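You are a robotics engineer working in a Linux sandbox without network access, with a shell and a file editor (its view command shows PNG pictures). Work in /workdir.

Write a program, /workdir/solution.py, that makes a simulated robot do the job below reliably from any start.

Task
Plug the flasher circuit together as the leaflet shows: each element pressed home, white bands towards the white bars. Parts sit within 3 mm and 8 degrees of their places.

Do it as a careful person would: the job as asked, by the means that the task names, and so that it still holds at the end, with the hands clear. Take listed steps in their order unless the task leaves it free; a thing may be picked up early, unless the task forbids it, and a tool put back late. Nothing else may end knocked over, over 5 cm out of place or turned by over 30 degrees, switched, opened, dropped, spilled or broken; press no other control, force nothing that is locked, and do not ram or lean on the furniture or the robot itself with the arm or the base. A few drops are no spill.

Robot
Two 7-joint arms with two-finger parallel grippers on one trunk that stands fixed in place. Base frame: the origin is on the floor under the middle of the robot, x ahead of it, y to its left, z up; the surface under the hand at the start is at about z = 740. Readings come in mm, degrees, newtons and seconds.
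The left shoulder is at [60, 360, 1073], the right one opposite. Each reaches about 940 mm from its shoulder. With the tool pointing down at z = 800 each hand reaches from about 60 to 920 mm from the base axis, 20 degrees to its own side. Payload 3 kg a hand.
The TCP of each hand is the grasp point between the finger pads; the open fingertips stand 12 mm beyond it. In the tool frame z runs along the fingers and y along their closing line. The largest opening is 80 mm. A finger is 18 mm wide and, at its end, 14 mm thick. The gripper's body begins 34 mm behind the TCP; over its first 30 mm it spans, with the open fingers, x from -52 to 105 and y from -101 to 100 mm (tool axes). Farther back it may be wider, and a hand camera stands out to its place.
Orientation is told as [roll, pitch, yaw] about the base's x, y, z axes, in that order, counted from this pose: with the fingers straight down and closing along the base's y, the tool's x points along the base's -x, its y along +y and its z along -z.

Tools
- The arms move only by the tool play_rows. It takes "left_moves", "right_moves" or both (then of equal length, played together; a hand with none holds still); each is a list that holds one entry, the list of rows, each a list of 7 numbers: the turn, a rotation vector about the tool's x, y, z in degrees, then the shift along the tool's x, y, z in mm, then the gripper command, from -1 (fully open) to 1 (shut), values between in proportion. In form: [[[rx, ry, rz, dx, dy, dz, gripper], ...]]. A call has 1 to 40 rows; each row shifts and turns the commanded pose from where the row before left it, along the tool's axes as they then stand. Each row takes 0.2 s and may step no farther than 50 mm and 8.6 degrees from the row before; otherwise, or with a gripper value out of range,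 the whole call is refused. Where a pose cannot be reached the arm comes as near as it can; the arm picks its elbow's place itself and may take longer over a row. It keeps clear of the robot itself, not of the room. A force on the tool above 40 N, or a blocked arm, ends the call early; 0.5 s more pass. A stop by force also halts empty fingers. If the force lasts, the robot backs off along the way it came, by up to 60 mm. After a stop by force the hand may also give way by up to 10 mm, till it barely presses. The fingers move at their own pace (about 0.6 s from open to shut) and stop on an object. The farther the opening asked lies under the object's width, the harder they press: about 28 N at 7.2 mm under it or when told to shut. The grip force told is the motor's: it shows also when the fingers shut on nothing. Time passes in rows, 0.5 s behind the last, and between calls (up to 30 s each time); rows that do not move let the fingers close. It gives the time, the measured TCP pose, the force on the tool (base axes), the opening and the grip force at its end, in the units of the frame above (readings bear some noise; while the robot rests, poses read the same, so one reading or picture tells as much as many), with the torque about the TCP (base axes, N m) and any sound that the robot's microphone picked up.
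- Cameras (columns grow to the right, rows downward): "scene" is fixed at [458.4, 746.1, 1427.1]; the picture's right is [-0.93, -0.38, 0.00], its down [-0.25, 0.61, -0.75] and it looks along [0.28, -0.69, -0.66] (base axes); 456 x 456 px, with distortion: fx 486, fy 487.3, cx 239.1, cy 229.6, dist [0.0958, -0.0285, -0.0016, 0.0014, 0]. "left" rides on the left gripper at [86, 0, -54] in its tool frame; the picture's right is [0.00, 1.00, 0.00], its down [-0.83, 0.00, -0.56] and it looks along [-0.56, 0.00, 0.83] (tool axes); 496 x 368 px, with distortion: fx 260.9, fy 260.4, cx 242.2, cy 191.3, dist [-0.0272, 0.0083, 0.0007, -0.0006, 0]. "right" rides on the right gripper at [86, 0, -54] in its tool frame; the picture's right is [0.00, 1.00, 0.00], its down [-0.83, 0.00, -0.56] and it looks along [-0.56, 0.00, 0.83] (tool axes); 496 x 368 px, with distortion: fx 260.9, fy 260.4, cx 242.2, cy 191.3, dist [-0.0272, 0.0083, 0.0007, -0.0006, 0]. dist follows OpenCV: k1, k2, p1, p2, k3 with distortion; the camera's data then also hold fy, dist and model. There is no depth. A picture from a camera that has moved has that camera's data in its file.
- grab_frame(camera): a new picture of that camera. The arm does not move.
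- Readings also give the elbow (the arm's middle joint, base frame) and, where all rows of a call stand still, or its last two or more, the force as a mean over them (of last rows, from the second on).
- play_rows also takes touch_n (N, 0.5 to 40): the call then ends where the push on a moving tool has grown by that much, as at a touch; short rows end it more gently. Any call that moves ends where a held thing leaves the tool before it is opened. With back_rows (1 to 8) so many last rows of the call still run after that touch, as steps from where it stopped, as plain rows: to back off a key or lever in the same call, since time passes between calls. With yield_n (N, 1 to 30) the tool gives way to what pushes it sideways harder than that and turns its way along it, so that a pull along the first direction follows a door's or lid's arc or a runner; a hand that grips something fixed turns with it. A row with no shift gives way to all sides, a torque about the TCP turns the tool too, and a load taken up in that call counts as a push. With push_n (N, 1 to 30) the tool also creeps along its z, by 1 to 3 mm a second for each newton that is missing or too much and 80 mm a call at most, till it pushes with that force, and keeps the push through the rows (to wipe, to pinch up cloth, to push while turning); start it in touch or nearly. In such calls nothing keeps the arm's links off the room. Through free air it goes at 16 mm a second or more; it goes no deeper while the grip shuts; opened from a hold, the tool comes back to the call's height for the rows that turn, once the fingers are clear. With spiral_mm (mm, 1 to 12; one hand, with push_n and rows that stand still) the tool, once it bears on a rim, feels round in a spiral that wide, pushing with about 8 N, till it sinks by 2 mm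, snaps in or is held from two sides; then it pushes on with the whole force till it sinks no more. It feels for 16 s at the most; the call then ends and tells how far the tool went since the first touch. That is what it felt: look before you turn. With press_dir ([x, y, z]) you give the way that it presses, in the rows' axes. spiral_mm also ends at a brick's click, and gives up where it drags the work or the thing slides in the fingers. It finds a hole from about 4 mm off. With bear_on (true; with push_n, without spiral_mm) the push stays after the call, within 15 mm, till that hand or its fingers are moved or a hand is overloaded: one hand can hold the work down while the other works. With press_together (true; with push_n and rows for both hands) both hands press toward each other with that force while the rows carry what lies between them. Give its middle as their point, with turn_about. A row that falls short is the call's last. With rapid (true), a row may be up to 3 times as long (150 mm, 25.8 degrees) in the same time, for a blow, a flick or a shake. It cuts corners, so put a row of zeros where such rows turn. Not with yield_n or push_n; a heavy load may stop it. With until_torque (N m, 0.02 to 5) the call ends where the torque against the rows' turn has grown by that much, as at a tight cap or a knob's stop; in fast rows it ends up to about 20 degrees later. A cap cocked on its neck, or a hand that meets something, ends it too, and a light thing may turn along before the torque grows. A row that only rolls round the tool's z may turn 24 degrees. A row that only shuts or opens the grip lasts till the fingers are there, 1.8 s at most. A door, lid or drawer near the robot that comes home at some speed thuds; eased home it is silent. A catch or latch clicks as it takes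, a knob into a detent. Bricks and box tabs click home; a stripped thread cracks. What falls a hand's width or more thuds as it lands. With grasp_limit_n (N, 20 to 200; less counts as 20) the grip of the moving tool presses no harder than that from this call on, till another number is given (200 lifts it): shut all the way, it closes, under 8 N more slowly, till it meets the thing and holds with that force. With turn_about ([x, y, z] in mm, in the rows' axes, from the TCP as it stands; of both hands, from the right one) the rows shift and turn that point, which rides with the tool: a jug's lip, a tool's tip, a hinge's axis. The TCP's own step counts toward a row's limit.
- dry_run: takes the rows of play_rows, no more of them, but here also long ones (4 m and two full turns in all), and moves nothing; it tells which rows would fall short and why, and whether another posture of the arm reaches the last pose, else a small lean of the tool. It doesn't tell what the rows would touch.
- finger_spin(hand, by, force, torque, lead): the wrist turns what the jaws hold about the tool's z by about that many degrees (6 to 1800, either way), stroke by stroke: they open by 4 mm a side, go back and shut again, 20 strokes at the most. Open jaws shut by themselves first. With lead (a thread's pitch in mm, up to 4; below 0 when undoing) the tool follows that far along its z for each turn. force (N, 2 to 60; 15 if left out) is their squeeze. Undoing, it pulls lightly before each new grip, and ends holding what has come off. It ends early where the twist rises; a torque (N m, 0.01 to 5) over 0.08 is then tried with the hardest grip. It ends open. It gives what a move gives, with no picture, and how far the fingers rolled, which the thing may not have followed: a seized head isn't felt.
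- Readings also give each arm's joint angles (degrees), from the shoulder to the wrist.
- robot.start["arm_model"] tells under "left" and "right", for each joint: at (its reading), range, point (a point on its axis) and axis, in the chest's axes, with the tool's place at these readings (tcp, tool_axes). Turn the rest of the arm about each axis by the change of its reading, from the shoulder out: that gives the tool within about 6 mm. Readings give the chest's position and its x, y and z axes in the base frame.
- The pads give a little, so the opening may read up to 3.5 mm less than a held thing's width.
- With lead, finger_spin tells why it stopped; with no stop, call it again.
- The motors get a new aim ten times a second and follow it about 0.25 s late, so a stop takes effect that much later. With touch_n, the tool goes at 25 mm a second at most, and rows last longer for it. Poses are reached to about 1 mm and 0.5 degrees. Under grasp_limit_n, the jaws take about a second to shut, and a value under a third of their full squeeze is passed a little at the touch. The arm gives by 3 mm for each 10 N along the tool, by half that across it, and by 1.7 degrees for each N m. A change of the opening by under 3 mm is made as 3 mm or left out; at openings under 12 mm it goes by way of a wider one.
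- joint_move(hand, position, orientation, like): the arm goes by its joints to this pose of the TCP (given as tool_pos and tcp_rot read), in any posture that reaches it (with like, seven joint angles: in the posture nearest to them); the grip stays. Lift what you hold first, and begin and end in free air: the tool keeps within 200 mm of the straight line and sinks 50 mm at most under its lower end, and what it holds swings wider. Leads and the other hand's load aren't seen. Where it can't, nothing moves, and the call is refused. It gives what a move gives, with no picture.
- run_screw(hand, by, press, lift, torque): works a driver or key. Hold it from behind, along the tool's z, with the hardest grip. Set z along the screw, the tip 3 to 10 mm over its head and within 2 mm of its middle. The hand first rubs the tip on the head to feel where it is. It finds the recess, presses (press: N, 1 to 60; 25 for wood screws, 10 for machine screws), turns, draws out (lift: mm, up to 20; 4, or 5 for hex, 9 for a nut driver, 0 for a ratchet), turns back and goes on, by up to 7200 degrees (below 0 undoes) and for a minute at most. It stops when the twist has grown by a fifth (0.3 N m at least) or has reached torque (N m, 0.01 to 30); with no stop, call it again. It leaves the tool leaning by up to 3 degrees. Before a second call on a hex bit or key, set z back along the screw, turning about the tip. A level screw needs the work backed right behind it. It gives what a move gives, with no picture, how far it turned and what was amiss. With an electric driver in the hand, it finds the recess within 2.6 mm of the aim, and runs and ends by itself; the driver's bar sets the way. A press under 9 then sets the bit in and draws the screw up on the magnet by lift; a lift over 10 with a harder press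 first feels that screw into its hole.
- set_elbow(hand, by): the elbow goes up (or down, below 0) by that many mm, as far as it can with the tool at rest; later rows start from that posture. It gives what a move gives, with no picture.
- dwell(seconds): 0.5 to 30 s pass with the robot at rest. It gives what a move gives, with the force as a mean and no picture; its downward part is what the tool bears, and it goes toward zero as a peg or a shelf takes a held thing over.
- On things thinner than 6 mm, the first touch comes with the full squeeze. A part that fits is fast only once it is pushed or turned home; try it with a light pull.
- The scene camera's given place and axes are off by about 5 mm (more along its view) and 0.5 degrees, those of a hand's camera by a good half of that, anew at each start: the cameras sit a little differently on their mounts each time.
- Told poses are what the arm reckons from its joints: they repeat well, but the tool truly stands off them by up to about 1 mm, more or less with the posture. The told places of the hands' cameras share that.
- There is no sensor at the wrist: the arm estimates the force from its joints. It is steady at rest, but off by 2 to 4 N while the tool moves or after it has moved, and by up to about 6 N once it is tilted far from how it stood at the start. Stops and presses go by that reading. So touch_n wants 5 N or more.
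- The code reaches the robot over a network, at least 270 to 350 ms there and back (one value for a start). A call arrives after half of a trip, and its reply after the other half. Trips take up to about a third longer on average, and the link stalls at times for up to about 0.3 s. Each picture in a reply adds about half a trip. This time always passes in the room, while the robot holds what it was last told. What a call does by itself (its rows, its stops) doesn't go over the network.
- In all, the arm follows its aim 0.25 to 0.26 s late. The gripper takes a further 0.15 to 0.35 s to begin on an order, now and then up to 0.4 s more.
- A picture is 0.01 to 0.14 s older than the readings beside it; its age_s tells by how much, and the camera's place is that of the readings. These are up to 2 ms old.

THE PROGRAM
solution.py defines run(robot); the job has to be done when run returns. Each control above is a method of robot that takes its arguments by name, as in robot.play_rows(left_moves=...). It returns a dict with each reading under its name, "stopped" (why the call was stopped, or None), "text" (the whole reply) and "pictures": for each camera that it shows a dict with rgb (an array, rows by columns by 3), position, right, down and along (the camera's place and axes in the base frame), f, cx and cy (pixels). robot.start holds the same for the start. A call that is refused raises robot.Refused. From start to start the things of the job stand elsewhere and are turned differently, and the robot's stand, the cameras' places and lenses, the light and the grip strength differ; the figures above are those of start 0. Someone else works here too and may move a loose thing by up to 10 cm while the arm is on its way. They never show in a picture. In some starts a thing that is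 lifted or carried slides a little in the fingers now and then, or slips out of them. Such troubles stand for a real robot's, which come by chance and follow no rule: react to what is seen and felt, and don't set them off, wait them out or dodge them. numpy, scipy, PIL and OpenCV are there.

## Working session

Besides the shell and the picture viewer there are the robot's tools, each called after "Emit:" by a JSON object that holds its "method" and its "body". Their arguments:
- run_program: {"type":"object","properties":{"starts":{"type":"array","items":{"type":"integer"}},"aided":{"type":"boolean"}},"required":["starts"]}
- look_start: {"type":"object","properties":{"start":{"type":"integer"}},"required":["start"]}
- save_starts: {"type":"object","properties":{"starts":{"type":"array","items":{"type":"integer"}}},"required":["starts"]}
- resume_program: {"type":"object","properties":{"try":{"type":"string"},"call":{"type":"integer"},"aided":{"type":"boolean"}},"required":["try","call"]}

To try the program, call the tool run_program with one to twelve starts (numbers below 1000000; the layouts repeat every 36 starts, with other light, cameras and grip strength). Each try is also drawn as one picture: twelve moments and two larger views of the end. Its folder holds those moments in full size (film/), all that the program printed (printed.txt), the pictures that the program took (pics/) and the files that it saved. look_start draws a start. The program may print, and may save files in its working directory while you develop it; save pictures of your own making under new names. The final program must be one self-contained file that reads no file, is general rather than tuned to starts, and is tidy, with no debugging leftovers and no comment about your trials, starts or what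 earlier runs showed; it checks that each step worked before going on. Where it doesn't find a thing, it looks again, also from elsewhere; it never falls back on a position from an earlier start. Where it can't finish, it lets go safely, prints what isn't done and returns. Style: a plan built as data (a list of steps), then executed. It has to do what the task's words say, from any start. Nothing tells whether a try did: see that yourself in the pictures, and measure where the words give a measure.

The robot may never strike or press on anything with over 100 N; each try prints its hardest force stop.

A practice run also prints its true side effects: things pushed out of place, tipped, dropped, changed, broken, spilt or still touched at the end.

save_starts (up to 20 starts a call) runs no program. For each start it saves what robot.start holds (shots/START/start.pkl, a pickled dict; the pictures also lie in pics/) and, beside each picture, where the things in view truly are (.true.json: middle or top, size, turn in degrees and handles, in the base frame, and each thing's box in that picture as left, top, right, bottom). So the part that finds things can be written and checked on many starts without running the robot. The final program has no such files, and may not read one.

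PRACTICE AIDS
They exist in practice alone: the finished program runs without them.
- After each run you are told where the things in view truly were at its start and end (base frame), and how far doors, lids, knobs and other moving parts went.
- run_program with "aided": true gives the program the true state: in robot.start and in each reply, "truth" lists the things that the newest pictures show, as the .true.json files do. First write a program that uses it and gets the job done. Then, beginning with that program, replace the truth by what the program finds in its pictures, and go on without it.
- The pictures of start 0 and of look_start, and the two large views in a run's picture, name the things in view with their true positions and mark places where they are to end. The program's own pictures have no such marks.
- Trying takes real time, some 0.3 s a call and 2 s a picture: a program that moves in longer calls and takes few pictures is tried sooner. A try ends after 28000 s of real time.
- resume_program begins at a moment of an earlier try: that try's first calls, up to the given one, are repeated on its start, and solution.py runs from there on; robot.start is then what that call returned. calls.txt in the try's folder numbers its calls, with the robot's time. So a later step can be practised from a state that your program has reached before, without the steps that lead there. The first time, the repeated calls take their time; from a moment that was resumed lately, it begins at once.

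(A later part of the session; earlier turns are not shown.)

```bash
cd /workdir; cat src/20_board.py src/30_sight.py
```

```text
# ---------------------------------------------------------------- the board

def ring_kernel(step):
    r = step * np.hypot(*np.mgrid[-round(7 / step):round(7 / step) + 1, -round(7 / step):round(7 / step) + 1])
    ring, rest = (r > 2.6) & (r < 4.2), (r < 2) | ((r > 5) & (r < 6))
    return cv2.GaussianBlur(np.float32(ring / ring.sum() - rest / rest.sum()), (0, 0), 0.4 / step)


def flatten(view, plane, xs, ys):
    """How bright the view shows a grid on a plane (on a log scale), and where it shows it at all."""
    pixels = view.project(apply(plane, np.stack(np.meshgrid(xs, ys, [0.0], indexing="ij"), -1)[:, :, 0]))
    return np.log(sample(view.rgb.min(2).astype(np.float32), pixels) + 10), view.inside(pixels)


def find_board(views):
    """The board's pose to a few mm from its pattern of bright rings, or None."""
    plane, step = shift(0, 0, BOARD_TOP), 2.0
    xs, ys = np.arange(300, 1100, step), np.arange(-500, 500, step)
    spots = []
    for view in views:
        bright, seen = flatten(view, plane, xs, ys)
        spots.append(np.clip(cv2.GaussianBlur(bright, (0, 0), 1.5) - cv2.GaussianBlur(bright, (0, 0), 3.5), -0.1, 0.2) * seen)
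    best, margin = (0.12, None), 80
    for yaw in range(-12, 13, 2):
        cells = np.round(apply(turn(Z, yaw), SOCKETS)[:, :2] / step).astype(int) + margin
        votes = [sum(s[i:i - 2 * margin, j:j - 2 * margin] for i, j in cells) / len(cells) for s in spots]
        votes = cv2.GaussianBlur(sum(cv2.dilate(v, np.ones((5, 5))) for v in votes), (0, 0), 2)
        i, j = np.unravel_index(votes.argmax(), votes.shape)
        if votes[i, j] > best[0]:
            best = votes[i, j], shift(xs[i + margin], ys[j + margin], BOARD_TOP) @ turn(Z, yaw)
    return best[1]


def find_rings(view, board, reach=12.0):
    """Which of the board's sockets the view shows, and at which pixels."""
    step = 0.4
    xs, ys = np.arange(-112, 112, step), np.arange(-150, 150, step)
    bright, seen = flatten(view, board, xs, ys)
    score = cv2.filter2D(bright, -1, ring_kernel(step)) * cv2.erode(np.uint8(seen), np.ones((31, 31)))
    peak = (score == cv2.dilate(score, np.ones((15, 15)))) & (score > 0.4)
    i, j = np.nonzero(peak[1:-1, 1:-1])
    i, j = i + 1, j + 1
    if len(i) < 3:
        return np.zeros(0, int), np.zeros((0, 2))
    offset = [0.5 * (a - b) / (a + b - 2 * score[i, j] - 1e-9)
              for a, b in ((score[i - 1, j], score[i + 1, j]), (score[i, j - 1], score[i, j + 1]))]
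    found = np.c_[xs[i] + step * offset[0], ys[j] + step * offset[1]]
    shifts = (found[:, None] - SOCKETS[:, :2]).reshape(-1, 2)
    shifts = np.r_[shifts[norm(shifts) < reach], np.zeros((1, 2))]
    misses = norm(found[:, None, None] - SOCKETS[:, None, :2] - shifts).min(0)
    expected = SOCKETS[:, :2] + shifts[np.exp(-(misses / 3) ** 2).sum(0).argmax()]
    for limit in (3.5, 2.5, 1.5):
        distance = norm(found[:, None] - expected)
        which = np.flatnonzero(distance.min(0) < limit)
        points = found[distance.argmin(0)[which]]
        if len(which) >= 8:
            basis = np.c_[SOCKETS[:, :2], np.full(len(SOCKETS), 100.0)]
            expected += basis @ np.linalg.solve(basis[which].T @ basis[which] + 50 * np.eye(3), basis[which].T @ (points - expected[which]))
    return which, view.project(apply(board, np.c_[points, np.zeros(len(points))]))


def rings_due(view, board, solids):
    """Which of the board's sockets the view should show, past these solids."""
    eye, rims = view.camera[:3, 3], apply(board, SOCKETS[:, None] + 5 * CORNERS[::2] * [1, 1, 0])
    free = cast(eye, unit(rims - eye), np.r_[view.hands, solids])[0] > norm(rims - eye)
    return np.flatnonzero((free & view.inside(view.project(rims), 8)).all(1))


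def register(view, board, which, pixels, slack=(0.6, 0.15)):
    """The camera pose that puts the sockets on the rings seen, not far from the one expected."""
    points, spread = apply(board, SOCKETS[which]), np.repeat(slack, 3)

    def misses(step):
        return np.r_[(view.project(points, view.camera @ nudge(step)) - pixels).ravel() / 0.15, step / spread]

    return view.camera @ nudge(least_squares(misses, np.zeros(6), loss="soft_l1").x)


def calibrate(shots, board):
    """From (hand, view) pairs of the board: its pose, and each hand's camera mount and offset."""
    seen = []
    for side, view in shots:
        which, pixels = find_rings(view, board)
        if len(which) >= 16:
            seen.append((SIDES.index(side), view.tool, register(view, board, which, pixels, (20, 3))))
    if min(sum(k == hand for k, _, _ in seen) for hand in (0, 1)) < 3:
        raise Trouble("too few clear pictures of the board")

    def unpack(x):
        return (board @ nudge(np.r_[x[:3], 0, 0, x[3]]), [MOUNT @ nudge(m) for m in x[4:16].reshape(2, 6)],
                x[16:].reshape(2, 3))

    def misses(x):
        better, mounts, offsets = unpack(x)
        steps = [difference(shift(offsets[k]) @ tool @ mounts[k], better @ inv(board) @ camera) for k, tool, camera in seen]
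        return np.r_[(steps / np.repeat([0.25, 0.06], 3)).ravel(), x[2] / 1.0, x[4:16] / ([2, 2, 5, 0.5, 0.5, 0.5] * 2), x[16:] / 0.5]

    better, mounts, offsets = unpack(least_squares(misses, np.zeros(22), loss="soft_l1").x)
    return better, dict(zip(SIDES, mounts)), dict(zip(SIDES, offsets))


# ---------------------------------------------------------------- colours
# Colours are told as they look under the light that shows the table as TONES["table"].

TONES = {"table": (200, 190, 170), "mat": (116, 128, 132), "board": (73, 104, 127)}
LOOKALIKES = {"rail": [TRANSISTOR], "cloth": [ORANGE, DIODE, LINK], "tray": [ORANGE, DIODE, FUSE, TRANSISTOR],
              "other": [LINK, FUSE, TRANSISTOR]}
GROUNDS = [*TONES, *LOOKALIKES]
GROUND_OF = np.array([GROUNDS.index(name if name in GROUNDS else "other") for name, _ in SURROUNDINGS] + [-1])
FIXED = np.array([shape for _, shape in SURROUNDINGS])


def tints(rgb):
    """Two numbers for the hue and its strength, and the log of the brightness."""
    r, g, b = np.moveaxis(np.asarray(rgb, np.float32), -1, 0)
    total = r + g + b
    return 0.707 * (r - b) / total, 0.408 * (2 * g - r - b) / total, np.log(total / 3)


def likeness(tint, colour, even):
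    """How likely these tints are on an evenly lit surface of this colour, or else on a small body."""
    u, v, bright = tint
    cu, cv, own = map(float, tints(colour))
    strength = float(np.hypot(cu, cv))
    du, dv = (cu / strength, cv / strength) if strength > 0.06 else (1.0, 0.0)
    grain = 0.35 * np.exp(-bright)
    along = grain + (0.003 + 0.06 * strength if even else 0.008 + 0.2 * strength)
    across = grain + (0.002 + 0.02 * strength if even else 0.002 + 0.045 * strength)
    far = (((u - cu) * du + (v - cv) * dv) / along) ** 2 + (((v - cv) * du - (u - cu) * dv) / across) ** 2
    lights = ((0.8, 0.0, 0.07), (0.2, -0.35, 0.35)) if even else ((0.6, -0.03, 0.16), (0.4, -0.65, 0.35))
    lit = sum(share / width * np.exp(-0.5 * ((bright - own - middle) / width) ** 2) for share, middle, width in lights)
    return lit / (along * across) * (1 + far / 6) ** -4


def grounds(origin, rays, board):
    """How far along each ray the fixed surroundings lie, and which of GROUNDS is seen there."""
    depth, index = cast(origin, rays, board @ FIXED)
    place = apply(inv(board), origin + rays * depth[..., None])
    ground = GROUND_OF[index]
    ground[(index < 0) | (place[..., 0] > 330) | ((ground == GROUNDS.index("board")) & (place[..., 2] < -0.5))] = GROUNDS.index("other")
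    return depth, ground


def even_out(view, board):
    """Gives the view a map of the light, as told by the table, the mat and the board."""
    pixels = np.stack(np.meshgrid(np.arange(3.5, view.size[0], 8), np.arange(3.5, view.size[1], 8)), -1)
    origin, rays = view.camera[:3, 3], view.rays(pixels)
    ground = grounds(origin, rays, board)[1]
    known = (ground < 3) & (cast(origin, rays, view.hands)[1] < 0)
    tones = np.array([TONES[name] for name in GROUNDS[:3]])[np.minimum(ground, 2)]
    ratio = np.log((sample(cv2.medianBlur(view.rgb, 5), pixels) + 4.0) / tones)
    light = overall = np.median(ratio[known], 0) if known.any() else np.zeros(3)
    for _ in range(2):
        off = ratio - light
        level = off.mean(-1, keepdims=True)
        weight = (known * np.where(ground == 2, 0.3, 1))[..., None] * np.exp(-((off - level) ** 2).sum(-1, keepdims=True) / 0.01 - (level / 0.6) ** 2)
        light = (cv2.GaussianBlur(ratio * weight, (0, 0), 3) + 0.01 * overall) / (cv2.GaussianBlur(weight, (0, 0), 3)[..., None] + 0.01)
    view.light = np.exp(light).astype(np.float32)


def colours_at(view, pixels, blur):
    soft = cv2.GaussianBlur(view.rgb.astype(np.float32), (0, 0), blur)
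    return (sample(soft, pixels) + 4) / sample(view.light, (pixels - 3.5) / 8)


def evidence(rgb, ground, kinds):
    """For each kind, from -1 to 1 per pixel: does it show that kind rather than what should be there?"""
    tint = tints(rgb)
    odds = {kind: likeness(tint, kind.colour, False) for kind in KINDS}
    plain = 400 * (1 + (tint[0] / 0.08) ** 2 + (tint[1] / 0.02) ** 2) ** -2
    behind = np.zeros_like(plain)
    for k, name in enumerate(GROUNDS):
        near = cv2.dilate(np.uint8(ground == k), np.ones((3, 3))) > 0
        if k < 3:
            expected = likeness([t[near] for t in tint], TONES[name], True) + plain[near] * (2.0 if name == "board" else 0.05)
        else:
            expected = sum(odds[kind][near] for kind in LOOKALIKES[name]) + (name != "rail") * (4 * plain[near] + 30)
        behind[near] = np.maximum(behind[near], expected)
    border = cv2.morphologyEx(np.uint8(ground), cv2.MORPH_GRADIENT, np.ones((3, 3))) > 0
    behind += 8 * plain * border
    all_kinds, out = sum(odds.values()), []
    for kind in kinds:
        others = 0.2 * np.maximum(all_kinds - odds[kind], 0) + 1
        out.append((odds[kind] - behind - others) / (odds[kind] + behind + others + odds[LINK] * kind.banded))
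    return out


# ---------------------------------------------------------------- fitting an element to several views

def cube_edges():
    """Per edge of the cube: its two corners and the faces (axis, sign) on its two sides."""
    edges = []
    for axis in range(3):
        i, j = (axis + 1) % 3, (axis + 2) % 3
        for si in (-1, 1):
            for sj in (-1, 1):
                ends = np.flatnonzero((CORNERS[:, i] == si) & (CORNERS[:, j] == sj))[::si * sj]
                edges.append([*ends, i, si, j, sj])
    return np.array(edges).T


EDGES = cube_edges()
CREDIBLE, CERTAIN = 0.42, 0.72


class Sight:
    """What several views show round one place, each redrawn as a small picture aimed at it."""
    SIZE = 112

    def __init__(self, views, kind, centre, radius, board, others):
        self.kind, self.board, n = kind, board, self.SIZE
        self.solids = np.r_[board @ FIXED, others]
        self.origins = np.array([view.camera[:3, 3] for view in views])
        self.hands = [view.hands for view in views]
        self.scale = 2 * radius / n
        grid = np.stack(np.meshgrid(np.arange(n), np.arange(n)), -1) - (n - 1) / 2
        lenses, maps, colours, self.weights = [], [], [], []
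        for view, origin in zip(views, self.origins):
            distance, along = norm(centre - origin), unit(centre - origin)
            right = unit(np.cross(view.camera[:3, 1], along))
            axes = np.array([right, np.cross(along, right), along])
            lenses.append(np.array([[1, 0, 0], [0, 1, 0], [0, 0, self.scale / distance]]) @ np.c_[axes, -axes @ origin])
            rays = unit(grid @ axes[:2] * self.scale + distance * along)
            pixels = view.project(origin + 100 * rays)
            grain = (centre - origin) @ view.camera[:3, 2] / view.focal[0]
            rgb = colours_at(view, pixels, max(0.5, 0.5 * self.scale / grain))
            depth, ground = grounds(origin, rays, board)
            other = cast(origin, rays, others)[0]
            ground[other < depth] = GROUNDS.index("other")
            hand = cast(origin, rays, view.hands)[0]
            ground[hand < 1e3] = GROUNDS.index("other")
            shown = view.inside(pixels) & (np.minimum(np.minimum(depth, other), hand) > distance - 25)
            shown = cv2.erode(np.float32(shown), np.ones((3, 3)))
            vote = evidence(rgb, ground, [kind])[0] * shown
            vote[(vote < 0) & (np.minimum(np.minimum(depth, other), hand) < distance)] *= 0.3
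            maps.append(np.dstack([*self.flux(vote, grid), *self.edges(rgb, shown)]))
            colours.append(np.dstack([rgb, shown]))
            self.weights.append(1 / (0.6 + grain))
        self.lenses, self.weights = np.float32(lenses), np.array(self.weights) / sum(self.weights)
        self.maps, self.colours = np.float32(np.vstack(maps)), np.float32(np.vstack(colours))
        self.whites = np.dstack([np.log(self.colours[..., :3].min(2) + 5), self.colours[..., 3]])
        self.offsets = np.float32((n - 1) / 2 + np.outer(np.arange(len(views)), [0, n]))

    @staticmethod
    def flux(vote, grid):
        """A field whose flow out of any outline is the sum of the votes inside it."""
        k = 2 * np.pi * np.stack(np.meshgrid(*[np.fft.fftfreq(len(vote))] * 2))
        waves = np.fft.fft2(vote) / (1e-9 + (k ** 2).sum(0))
        return np.fft.ifft2(-1j * k * waves).real + vote.mean() * np.moveaxis(grid, -1, 0) / 2

    def edges(self, rgb, shown):
        """Each edge's direction as a doubled angle, at a strength of up to 1."""
        soft = cv2.GaussianBlur(rgb, (0, 0), 0.6)
        gy, gx = np.gradient(soft, axis=(0, 1))
        xx, yy, xy = (gx * gx).mean(2), (gy * gy).mean(2), (gx * gy).mean(2)
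        faint = 0.022 * self.scale * (cv2.blur(soft.mean(2), (7, 7)) + 25)
        strength = shown / (cv2.dilate(xx + yy, np.ones((5, 5))) + faint ** 2)
        return (yy - xx) * strength, -2 * xy * strength

    def pixels(self, points):
        """Places in the stacked pictures, with the views as the first axis."""
        flat = np.float32(points).reshape(-1, 3)
        seen = flat @ self.lenses[:, :, :3].swapaxes(1, 2) + self.lenses[:, None, :, 3]
        limit = self.SIZE / 2 - 1
        spots = np.clip(seen[..., :2] / seen[..., 2:], -limit, limit) + self.offsets[:, None]
        return spots.reshape(-1, *points.shape[:-1], 2)

    def outline(self, poses):
        """Per pose: the votes inside the body's outline and the support of its edges."""
        corners = self.pixels(apply(poses, CORNERS * self.kind.half))
        start, end, i, si, j, sj = EDGES
        eye = np.einsum("vnk,nkj->vnj", self.origins[:, None] - poses[:, :3, 3], poses[:, :3, :3]) / self.kind.half
        left, right = np.float32(eye[..., i] * si > 1), np.float32(eye[..., j] * sj > 1)
        run = corners[:, :, end] - corners[:, :, start]
        steps = np.float32([0.1, 0.26, 0.42, 0.58, 0.74, 0.9])[:, None, None, None, None]
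        seen = sample(self.maps, corners[:, :, start] + steps * run).mean(0)
        dx, dy = run[..., 0], run[..., 1]
        votes = ((right - left) * (seen[..., 0] * dy - seen[..., 1] * dx)).sum(-1)
        support = (seen[..., 2] * (dx * dx - dy * dy) + seen[..., 3] * 2 * dx * dy) / (np.hypot(dx, dy) + 0.1)
        support = (support * (abs(left - right) + 0.7 * left * right)).sum(-1)
        length, width, height = self.kind.size
        return (self.weights @ votes * self.scale ** 2 / (1.4 * length * max(width, height)),
                self.weights @ support * self.scale / (3 * (length + height)))

    def sunk(self, poses, points):
        """How deep these points of the element would lie under the table, the mat, a rail or the board."""
        place = apply(inv(self.board) @ poses, points)
        ground = FIXED[GROUND_OF[:-1] < 4]
        depth = np.diagonal(ground, 0, 1, 2)[:, :3] - abs(place[:, :, None] - ground[:, :3, 3])
        return np.maximum(depth.min(-1).max((1, 2)), 0)

    def band(self, poses):
        """Per pose and long face (+y, -y, +z, -z): how much whiter the band's place is than the body beside it."""
        half = self.kind.half
        faces = np.array([Y, -Y, Z, -Z])
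        spots = (faces[:, None] + np.cross(faces, X)[:, None] * [[-0.7], [0], [0.7]]) * half
        spots = spots + (half[0] - np.array([2.6, 5.0, 8.0]))[:, None, None, None] * X
        facing = np.einsum("vnk,nfk->vnf", unit(self.origins[:, None] - poses[:, :3, 3]), faces @ poses[:, :3, :3].swapaxes(1, 2))
        seen = sample(self.whites, self.pixels(apply(poses, spots.reshape(-1, 3)))).reshape(*facing.shape[:2], 3, 4, 3, 2)
        white, shown = seen[..., 0], seen[:, :, 1, :, :, 1]
        whiter = (np.clip((white[:, :, 0] + white[:, :, 1]) / 2 - white[:, :, 2], -0.6, 0.9) * shown).mean(-1)
        return np.tensordot(self.weights, np.clip(facing - 0.15, 0, 0.6) * whiter, 1)

    def score(self, poses):
        votes, support = self.outline(poses)
        return 0.7 * votes + support + (0.25 * self.band(poses).sum(1) if self.kind.banded else 0)

    def stands_out(self, poses, points, axis, flank):
        """Per pose: do these points of a slim piece along this axis differ from what flanks them?"""
        points = apply(poses, np.array(points, float))
        visible = np.array([[cast(origin, unit(p - origin), np.r_[self.solids, hands, [T @ self.kind.body]])[0] > norm(p - origin) - 0.2
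                             for T, p in zip(poses, points)] for origin, hands in zip(self.origins, self.hands)])
        across = unit(np.cross(poses[None, :, None, :3, axis], points - self.origins[:, None, None]))
        views, steps = np.arange(len(self.origins)), np.array([-flank, -1, 0, 1, flank])[:, None, None, None, None]
        seen = sample(self.colours, self.pixels(points + across * steps)[views, :, views])
        shade = np.log(seen[..., :3] + 10)
        left, right, middle = shade[:, :1], shade[:, 4:], shade[:, 1:4]
        contrast = norm(middle - np.clip(middle, np.minimum(left, right), np.maximum(left, right))).max(1)
        return self.weights @ (visible * seen[..., 3].min(1) * (np.minimum(contrast / 0.25, 1) - 0.4)).mean(-1)

    def details(self, poses):
        """Per pose: how well the pins, the cap and the band are seen where they should be."""
        kind, (hx, hy, hz) = self.kind, self.kind.half
        score = self.stands_out(poses, [(x, 0, -hz - z) for x in kind.pins for z in (4, 6.5, 9)], 2, 4.0)
        long, wide, high = kind.cap
        if long > 1.5 * wide:
            score += 0.6 * self.stands_out(poses, [(x, 0, hz + 0.6 * high + 0.1) for x in (-3, 0, 3)], 0, max(wide, high) / 2 + 2.5)
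        elif high:
            score += 0.4 * self.stands_out(poses, [(0, 0, hz + high * z) for z in (0.5, 0.8)], 2, long / 2 + 3)
        if kind.banded:
            score += self.band(poses) @ [1, 1, 1, -0.5]
        pins = np.array([[x, 0, -hz - z] for x in kind.pins for z in (5, PIN)])
        plugged = (norm(apply(inv(self.board) @ poses, pins)[:, :, None, :2] - SOCKETS[:, :2]).min(-1) < 5).all(1)
        return score - 0.1 * np.maximum(self.sunk(poses, pins) - 2.5, 0) * ~plugged


def jostle(poses, spread, rng):
    """Poses shifted and turned at random, by so many mm and degrees."""
    out = poses.copy()
    size = rng.uniform(0.3, 1.3, (len(poses), 1))
    out[:, :3, 3] += size * spread[0] * rng.normal(size=(len(poses), 3))
    turns = Rotation.from_rotvec(size * spread[1] * rng.normal(size=(len(poses), 3)) * [1.6, 1, 1], degrees=True)
    out[:, :3, :3] = out[:, :3, :3] @ turns.as_matrix()
    return out


def evolve(score, herds, spreads, brood, rng, vary=jostle):
    """Improves each herd of candidates by varying its best ones. Gives each herd's best and its score."""
    rows, flat = np.arange(len(herds))[:, None], (-1, *herds.shape[2:])
    scores = score(herds.reshape(flat)).reshape(len(herds), -1)
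    for spread in spreads:
        keep = np.argsort(-scores, 1)[:, :5]
        parents = herds[rows, keep[:, rng.integers(keep.shape[1], size=brood)]]
        fresh = vary(parents.reshape(flat), spread, rng)
        herds = np.concatenate([herds[rows, keep], fresh.reshape(parents.shape)], 1)
        scores = np.c_[scores[rows, keep], score(fresh).reshape(len(herds), -1)]
    return herds[rows[:, 0], scores.argmax(1)], scores.max(1)


@dataclass(eq=False)
class Part:
    """An element as last seen: score tells how well its shape fitted, margin how sure it is which way pins and band point."""
    kind: Kind
    pose: np.ndarray
    score: float = 0.0
    margin: float = 0.0

    @property
    def trust(self):
        return self.score + 0.4 * np.clip(self.margin, 0, 1)

    @property
    def at(self):
        return self.pose[:3, 3]

    @property
    def boxes(self):
        return self.pose @ self.kind.boxes


def clear_views(views, point, solids, most=5):
    """The nearest views that show this point, from directions that differ."""
    rated = []
    for view in views:
        origin, spots = view.camera[:3, 3], point + 9 * CORNERS
        free = view.inside(view.project(spots), 6) & (cast(origin, unit(spots - origin), np.r_[solids, view.hands])[0] > norm(point - origin) - 22)
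        if free.mean() > 0.6:
            rated.append([free.mean() ** 2 / norm(point - origin), unit(point - origin), view])
    chosen = []
    while rated and len(chosen) < most:
        _, along, view = rated.pop(int(np.argmax([r[0] for r in rated])))
        chosen.append(view)
        for r in rated:
            r[0] *= 1 - 0.45 * np.exp(-(norm(r[1] - along) / 0.3) ** 2)
    return chosen


def fit(views, kind, centre, board, others, known=None):
    """The element of this kind that best explains the views near this place."""
    rng = np.random.default_rng(0)
    sight = Sight(views, kind, centre, 32 + kind.half[0], board, others)
    supports = board @ FIXED[GROUND_OF[:-1] < 5]

    def score(candidates):
        return sight.score(candidates) - 0.03 * sight.sunk(candidates, CORNERS * kind.half)

    def oriented(body, value):
        rolls = range(0, 360, 90 if kind.size[1] == kind.size[2] else 180)
        ways = np.array([body @ turn(Z, flip) @ turn(X, roll) for flip in ((0, 180) if kind.banded else (0,)) for roll in rolls])
        afloat = gaps((ways[:, None] @ kind.boxes)[:, :, None], supports).min((1, 2))
        marks = sight.details(ways) - 0.05 * np.maximum(afloat - 2, 0)
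        return Part(kind, ways[marks.argmax()], value + 0.3 * marks.max(), np.ptp(np.sort(marks)[-2:]))

    herds, count = 8, 2400
    yaws = (np.arange(count) // (count // herds) % 4 + rng.random(count)) * 45 + rng.choice([0, 180], count)
    angles = np.c_[rng.choice([0, 90, 0, 90, 30, 60, 120, 150], count), rng.choice([0] * 12 + [-25, 25, 90], count), yaws]
    poses = np.tile(np.eye(4), (count, 1, 1))
    poses[:, :3, :3] = Rotation.from_euler("xyz", angles, degrees=True).as_matrix()
    poses[:, :2, 3] = centre[:2] + rng.normal(0, 6, (count, 2))
    spots = np.c_[centre[:2] + rng.normal(0, 8, (20, 2)), np.full(20, board[2, 3] + 100)]
    floors = [p[2] - cast(p, -Z[None], supports)[0][0] for p in spots]
    poses[:, 2, 3] = rng.choice(floors, count) + abs(poses[:, 2, :3]) @ kind.half + PIN * (np.arange(count) >= count / 2) * rng.random(count) ** 0.5
    if known is not None:
        poses[:count // herds] = jostle(np.tile(known, (count // herds, 1, 1)), (1, 2), rng)
    bodies, values = evolve(score, poses.reshape(herds, -1, 4, 4), zip(np.geomspace(3.5, 0.7, 10), np.geomspace(12, 2.5, 10)), 45, rng)
    rough = max((oriented(bodies[k], values[k]) for k in np.argsort(-values)[:3]), key=lambda part: part.score)
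    sight = Sight(views, kind, rough.at, 22 + kind.half[0], board, others)
    bodies, values = evolve(score, rough.pose[None, None], zip(np.geomspace(1.5, 0.15, 9), np.geomspace(5, 0.6, 9)), 120, rng)
    return oriented(bodies[0], values[0])


def refit(views, part, axes, slack, board, others):
    """The part as the views show it, shifted and turned along these axes by about the slack (mm and degrees)."""
    rng, frame = np.random.default_rng(0), pose(axes, part.at)
    sight = Sight(views, part.kind, part.at, 20 + part.kind.half[0] + max(slack[:3]), board, others)

    def moved(steps):
        out = np.tile(np.eye(4), (len(steps), 1, 1))
        out[:, :3, :3] = Rotation.from_rotvec(steps[:, 3:] * slack[3:], degrees=True).as_matrix()
        out[:, :3, 3] = steps[:, :3] * slack[:3]
        return frame @ out @ inv(frame) @ part.pose

    def vary(steps, spread, rng):
        return steps + spread * rng.uniform(0.3, 1.3, (len(steps), 1)) * rng.normal(size=steps.shape)

    steps, values = evolve(lambda steps: sight.score(moved(steps)) - 0.004 * (steps ** 2).sum(1),
                           rng.normal(size=(3, 300, 6)), np.geomspace(0.6, 0.03, 11), 70, rng, vary)
    best = moved(steps)[values.argmax()]
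    flips = np.array([best @ turn(Z, flip) @ turn(X, roll) for flip in ((0, 180) if part.kind.banded else (0,))
                      for roll in range(0, 360, 90 if part.kind.size[1] == part.kind.size[2] else 180)])
    marks = sight.details(flips)
    return replace(part, pose=best, score=values.max() + 0.3 * marks[0], margin=marks[0] - marks[1:].max())


def prospects(views, board, kinds, others):
    """Per kind: the places over the table where the views agree on its colour, best first."""
    step, heights = 3.0, (-16.0, 4.0)
    xs, ys = np.arange(-380, 250, step), np.arange(-520, 520, step)
    grid = apply(board, np.stack(np.meshgrid(xs, ys, heights, indexing="ij"), -1))
    votes, counts = np.zeros((*grid.shape[:3], len(kinds)), np.float32), np.zeros(grid.shape[:3], np.float32)
    for view in views:
        pixels = np.stack(np.meshgrid(np.arange(0.5, view.size[0], 2), np.arange(0.5, view.size[1], 2)), -1)
        origin, rays = view.camera[:3, 3], view.rays(pixels)
        depth, ground = grounds(origin, rays, board)
        blocked = cast(origin, rays, np.r_[view.hands, others])[0] < depth
        depth[cv2.dilate(np.uint8(blocked), np.ones((3, 3))) > 0] = 0
        vote = np.dstack(evidence(colours_at(view, pixels, 0.9), ground, kinds)).astype(np.float32)
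        spots, distance = view.project(grid), norm(grid - origin)
        shown = view.inside(spots)
        cells = np.minimum(np.round((spots[shown] - 0.5) / 2).astype(int), np.array(depth.shape[::-1]) - 1)[:, ::-1]
        weight = (depth[tuple(cells.T)] > distance[shown] - 5) * (250 / np.maximum(distance[shown], 200)) ** 2
        votes[shown] += weight[:, None] * (vote[tuple(cells.T)] + 1)
        counts[shown] += weight
    found = {}
    for k, kind in enumerate(kinds):
        share = cv2.GaussianBlur(votes[..., k] / (counts + 0.3), (0, 0), 1.5)
        best = share.max(2) * ((xs[:, None] < 172) | (abs(ys) > 205))
        i, j = np.nonzero((best == cv2.dilate(best, np.ones((11, 11)))) & (best > 0.15))
        order = np.argsort(-best[i, j])
        found[kind] = [(best[a, b], grid[a, b, share[a, b].argmax()]) for a, b in zip(i[order], j[order])]
    return found


def boxes_of(parts):
    return np.concatenate([np.zeros((0, 4, 4))] + [part.boxes for part in parts])


def search(views, board, wanted, known):
    """The wanted elements (a list of kinds) as far as the views show them apart from the known ones."""
    kinds = sorted(set(wanted), key=lambda kind: -norm(np.array(tints(kind.colour)[:2])) - kind.banded)
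    hints, found = prospects(views, board, kinds, boxes_of(known)), []
    for kind in kinds:
        fits, count = [], wanted.count(kind)
        for strength, at in hints[kind][:count + 5]:
            taken = known + found + [part for part in fits if part.score > CREDIBLE]
            if strength < 0.8 or sum(part.score > CERTAIN for part in fits) >= count:
                break
            nearby = boxes_of(part for part in known + found if norm(part.at - at) < 120)
            chosen = clear_views(views, at, np.r_[board @ FIXED, nearby])
            if len(chosen) >= 2 and all(norm((part.at - at)[:2]) > 15 for part in taken):
                fits.append(fit(chosen, kind, at, board, nearby))
        for part in sorted(fits, key=lambda part: -part.score):
            if count and part.score > CREDIBLE and all(norm(other.at - part.at) > 13 for other in known + found):
                found.append(part)
                count -= 1
    return found
```

```bash
cd /workdir; tail -n 12 src/15_kit.py; cat devhook.py build.py exp5.py lg.py; ls; ls runs
```

```text
# What stands round the board, in the board's frame (its origin is the middle of its top).
BOARD_TOP, TABLE, MAT = 770.0, -30.0, -24.0
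SURROUNDINGS = [
    ("table", box((-430, 700), 1200, (-130, TABLE))),
    ("mat", box((-150, 170), 340, (-130, MAT))),
    ("board", box(98, 140, (-130, 0))),
    *[("rail", box((-126.5, 153.5), (y + d - 3, y + d + 3), (-60, -10))) for y in (-275, -200, 200, 275) for d in (-5.5, 5.5)],
    ("leaflet", shift(182, 0, TABLE) @ turn(Y, 25) @ box((0, 10), 209, (0, 325))),
    ("leaflet", box((215, 330), 209, (TABLE, 30))),
    ("cloth", box((-150, 95), (368, 700), (TABLE, -2))),
    ("tray", box((-152, 133), (-620, -371), (TABLE, 42))),
]


# ---- dev hook
import pickle as _pk, time as _tm, traceback as _tb
_log = open("log.txt", "w"); _rec = open("log.pkl", "wb"); _J = {}; _t0 = _tm.time()
np.set_printoptions(precision=1, suppress=True, linewidth=200)
def _now():
    return _J["job"].arms.state.get("time_s", 0) if "job" in _J else 0
def print(*a):
    _log.write(f"{_now():7.1f} " + " ".join(map(str, a)) + "\n"); _log.flush()
def _dump(*a):
    _pk.dump((_now(),) + a, _rec); _rec.flush()
def _rel(p):
    return apply(inv(_J["job"].board), p)
def _wrap(owner, name, after=None, before=None):
    f = getattr(owner, name) if owner is not None else globals()[name]
    def g(*a, **k):
        if before: before(*a, **k)
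        r = f(*a, **k)
        if after: after(r, *a, **k)
        return r
    g.__name__ = name
    if owner is None: globals()[name] = g
    else: setattr(owner, name, g)
class _Cap(BaseException): pass
_n = [0]
def _look(v, arms, side):
    _n[0] += 1; v.id = _n[0]; v.side = side
    _dump("view", v.id, {k: x for k, x in vars(v).items() if k != "rgb"}, cv2.imencode(".png", v.rgb)[1].tobytes())
    if _now() > 3600: raise _Cap()
_wrap(Arms, "look", _look)
_wrap(Job, "__init__", lambda r, job, robot: _J.update(job=job))
_wrap(Job, "take_stock", None, lambda job, views: job.views and (_dump("cal", job.board, job.arms.mounts, job.arms.offsets, [(v.id, v.tool, v.camera) for v in job.views]), print("board", job.board[:3, 3], job.arms.offsets)))
_S = [0]
def _fit(r, views, kind, centre, board, others, known=None):
    _dump("fit", [v.id for v in views], kind.name, centre, others, known, r.pose, r.score, r.margin)
    if not _S[0]: print(f"      fit {kind.name} v{[v.id for v in views]} {_rel(r.at)} s{r.score:.2f} m{r.margin:.2f}")
_wrap(None, "fit", _fit)
def _search(r, views, board, wanted, known):
    _S[0] = 0
    print("    search", len(wanted), "->", [(p.kind.name[:5], _rel(p.at).round().tolist(), round(float(p.score), 2), round(float(p.margin), 2)) for p in r])
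_wrap(None, "search", _search, lambda *a: _S.__setitem__(0, 1))
def _refit(r, views, part, axes, slack, board, others):
    _dump("refit", [v.id for v in views], part.kind.name, part.pose, axes, slack, others, r.pose, r.score, r.margin)
    who = _tb.extract_stack()[-3].name
    print(f"      refit/{who} {part.kind.name} v{[v.id for v in views]} d{difference(part.pose, r.pose)} s{r.score:.2f} m{r.margin:.2f}")
_wrap(None, "refit", _refit)
def _play(r, arms, side, steps, **o):
    st = arms.state
    if "push_n" in o: print("      press", o["push_n"], o["spiral_mm"], "heard", st.get("heard"), "|", r, "| z", round(arms.tool(side)[2, 3], 1), np.array(st[side + "_wrist_force"]))
    elif r or st.get("heard"): print("      play", side, "stopped:", r, "heard", st.get("heard"), np.array(st[side + "_wrist_force"]), _rel(arms.tool(side)[:3, 3]) if _J["job"].board is not None else "")
_wrap(Arms, "play", _play)
_wrap(Arms, "swing", lambda r, arms, *a: (print("      swing", r, arms.state.get("heard")) if not r or arms.state.get("heard") else None))
_wrap(Arms, "grip", lambda r, arms, side, opening: print(f"      shut {side} {r}") if not opening else None)
_wrap(Job, "pick", None, lambda job, part, o: print(f"    pick {_rel(part.at)} up{part.pose[2, :3].round(1)} {o.grasp.family} w{o.grasp.width:.1f} open{o.opening:.0f} rough={o.grasp.rough} cost{o.cost:.1f} tilt{tilt(part.pose @ o.grasp.pose):.0f}"))
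_wrap(Job, "hand_over", None, lambda job, g: print(f"    pass {g.family}"))
_wrap(Job, "lay", None, lambda job, o: print(f"    lay {_rel(o.pose[:3, 3])} up{o.pose[2, :3].round(1)}"))
_wrap(Job, "plug", None, lambda job, o, step: print(f"    plug step {step} tilt{tilt(o.pose @ job.grasp.pose):.0f} cost{o.cost:.1f}"))
_wrap(Job, "find_seat", lambda r, job, view, step, seat: print("      seat off", difference(seat, r)))
_wrap(Job, "press", lambda r, job, tool, sp: print("      ->", r, "off", (job.arms.tool(job.holder) - tool)[:3, 3]))
for _name in ("survey", "comb", "recover", "put_down", "examine"):
    _wrap(Job, _name, None, lambda *a, _name=_name: print("    " + _name))
_run = run
def run(robot):
    import builtins
    try:
        _run(robot)
    except _Cap:
        print("CAP")
    except Exception:
        print(_tb.format_exc())
    print("END wall", round(_tm.time() - _t0), "cpu", round(_tm.process_time()))
    builtins.print("=" * 1900)
import glob,sys
text=''.join(open(f).read() for f in sorted(glob.glob('/workdir/src/*.py')))
open('/workdir/solution.py','w').write(text+(open('/workdir/devhook.py').read() if 'dev' in sys.argv else ''))
import os,re,json,pickle
from dev import *
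T={9:(CAPACITOR,65,275,89),10:(FUSE,58,-200,91),29:(YELLOW,81,-200,89),1:(TRANSISTOR,76,-285,87),11:(TRANSISTOR,119,190,87),34:(TRANSISTOR,19,211,87)}
def F(arms,side): return np.array(arms.state[side+'_wrist_force']),np.array(arms.state[side+'_ft_torque'])
def run(robot):
    s=int(re.search(r'start(\d+)',os.getcwd())[1])%36;kind,x,y,yaw=T[s]
    job=Job(robot);arms=job.arms;job.find_the_board();shots=job.views
    for side in SIDES: shots+=[(side,v) for v in job.tour(side,BOARD_LOOKS)]
    job.board,arms.mounts,arms.offsets=calibrate(shots,job.board);job.planner=Planner(arms.chains,job.board)
    part=Part(kind,job.board@shift(x,y,0)@turn(Z,yaw))
    views=job.close_ups(part.at,165)
    free=fit(views,kind,part.at,job.board,boxes_of([]));print('free fit up',free.pose[2,:3],free.score,free.margin)
    part=refit(views,part,np.eye(3),np.array([3,3,2,2,2,6.]),job.board,boxes_of([]));print('at',apply(inv(job.board),part.at),part.pose[:3,0],part.score,part.margin)
    o=[o for o in job.planner.picks(part,boxes_of([])) if o.grasp.family[0]==0];o=min(o,key=lambda o:o.cost+tilt(o.pose@o.grasp.pose)/10);side=o.side
    tool=part.pose@o.grasp.pose;print(side,o.grasp.family)
    arms.grip(side,o.opening);job.hover(side,tool@shift(0,0,-STROKE),o.q)
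    arms.glide(side,tool@shift(0,0,-STROKE),tool,touch_n=8);print('round',*F(arms,side))
    print('gap',arms.grip(side,0),*F(arms,side));V=[job.look(side)]
    pickle.dump(dict(board=job.board,mounts=arms.mounts,offsets=arms.offsets,lens=arms.lens_shifts,side=side,tool=tool,part=part.pose,o=o.opening),open(f'/workdir/wedge{s}.pkl','wb'))
    for k in (2,4,6,9,14,20):
        arms.glide(side,shift(0,0,k)@tool);arms.play(side,np.zeros((3,6)));print(k,round(arms.tool(side)[2,3]-tool[2,3],1),*F(arms,side),arms.gap(side))
        if k in(9,20): V.append(job.look(side))
    cv2.imwrite(f'/workdir/v/w{s}.png',np.hstack([v.rgb[::-1,::-1,::-1] for v in V]))
    arms.glide(side,tool,touch_n=8)
from dev import *
class Log:
    def __init__(s,run):
        s.views={};s.fits=[];f=open(f'/workdir/runs/{run}/log.pkl','rb');s.png={};s.raw={}
        while True:
            try: r=pickle.load(f)
            except EOFError: break
            if r[1]=='view': s.raw[r[2]]=dict(r[3],t=r[0]);s.png[r[2]]=r[4]
            elif r[1]=='cal':
                s.board,s.mounts,s.offsets=r[2:5]
                for i,t,c in r[5]: s.raw[i].update(tool=t,camera=c)
            else: s.fits.append(r)
        if not hasattr(s,'board'):
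            cf=f'/workdir/runs/{run}/cal2.pkl'
            def raw(i):
                v=View.__new__(View);vars(v).update(s.raw[i]);v.rgb=cv2.imdecode(np.frombuffer(s.png[i],np.uint8),1);return v
            if not os.path.exists(cf): pickle.dump(calibrate([(s.raw[i]['side'],raw(i)) for i in (1,2,3,4,5,6,7,16,17,18,19,20)],find_board([raw(1),raw(2)])),open(cf,'wb'))
            s.board,s.mounts,s.offsets=pickle.load(open(cf,'rb'))
            for i in range(1,29): r=s.raw[i];r['tool']=shift(s.offsets[r['side']])@r['tool'];r['camera']=r['tool']@s.mounts[r['side']]
    def v(s,i):
        if i not in s.views:
            v=View.__new__(View);vars(v).update(s.raw[i]);v.rgb=cv2.imdecode(np.frombuffer(s.png[i],np.uint8),1);even_out(v,s.board);s.views[i]=v
        return s.views[i]
    def of(s,i): return [r for r in s.fits if i in r[2]]
def kind_of(n): return next(k for k in KINDS if k.name==n)
def show(L,i,half=None,k=2,boxes=True,centre=None):
    v=L.v(i);R=L.of(i);bs=[]
    if R:
        r=R[-1];T=r[-3];bs=list(T@kind_of(r[3]).boxes[:1]);centre=T[:3,3] if centre is None else centre
    return wire(v,bs if boxes else [],centre if half else None,half or 60,k,text=f'{i} t{v.t:.0f}')
def sheet(ims,cols,name):
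    h=max(i.shape[0] for i in ims);w=max(i.shape[1] for i in ims);rows=-(-len(ims)//cols);o=np.zeros((rows*h,cols*w,3),np.uint8)
    for k,i in enumerate(ims): o[k//cols*h:k//cols*h+i.shape[0],k%cols*w:k%cols*w+i.shape[1]]=i
    cv2.imwrite(f'/workdir/v/{name}.png',o)
__pycache__
ba0.py
bd0.py
boards.pkl
build.py
col.pkl
collect.py
dev.py
devhook.py
exp1.py
exp2.py
exp3.py
exp4.py
exp5.py
geo.py
kin0.py
lg.py
lib0.py
m1.txt
m2.txt
mock.py
mont.py
parts0.pkl
parts1.pkl
parts10.pkl
parts11.pkl
parts13.pkl
parts14.pkl
parts15.pkl
parts19.pkl
parts2.pkl
parts25.pkl
parts3.pkl
parts30.pkl
parts31.pkl
parts34.pkl
parts4.pkl
parts5.pkl
pics
rec.py
rows0.pkl
rows13.pkl
runs
shots
solution.py
src
src_014
src_018
start0
t.py
t_ba.py
t_fit.py
t_hard.py
t_off.py
t_plan.py
t_pro.py
t_ref.py
t_rows.py
t_search.py
t_see.py
t_stat.py
t_why.py
up.py
v
wedge1.pkl
wedge10.pkl
wedge11.pkl
wedge29.pkl
wedge9.pkl
002_start1
004_start0
005_start0
006_start0
007_start0
008_start0
009_start0
009_start2
009_start3
010_start0
010_start1
010_start2
010_start3
011_start10
011_start11
011_start13
011_start14
011_start15
011_start19
011_start25
011_start30
011_start31
011_start34
011_start4
011_start5
012_start1
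012_start15
012_start31
013_start1
013_start15
013_start31
014_start0
014_start15
014_start31
015_start0
015_start1
015_start15
015_start2
015_start3
015_start31
016_start31
017_start31
018_start42
018_start43
018_start44
018_start45
018_start48
018_start52
018_start53
018_start54
018_start56
018_start57
018_start58
018_start59
019_start1
019_start10
019_start11
019_start29
019_start9
```

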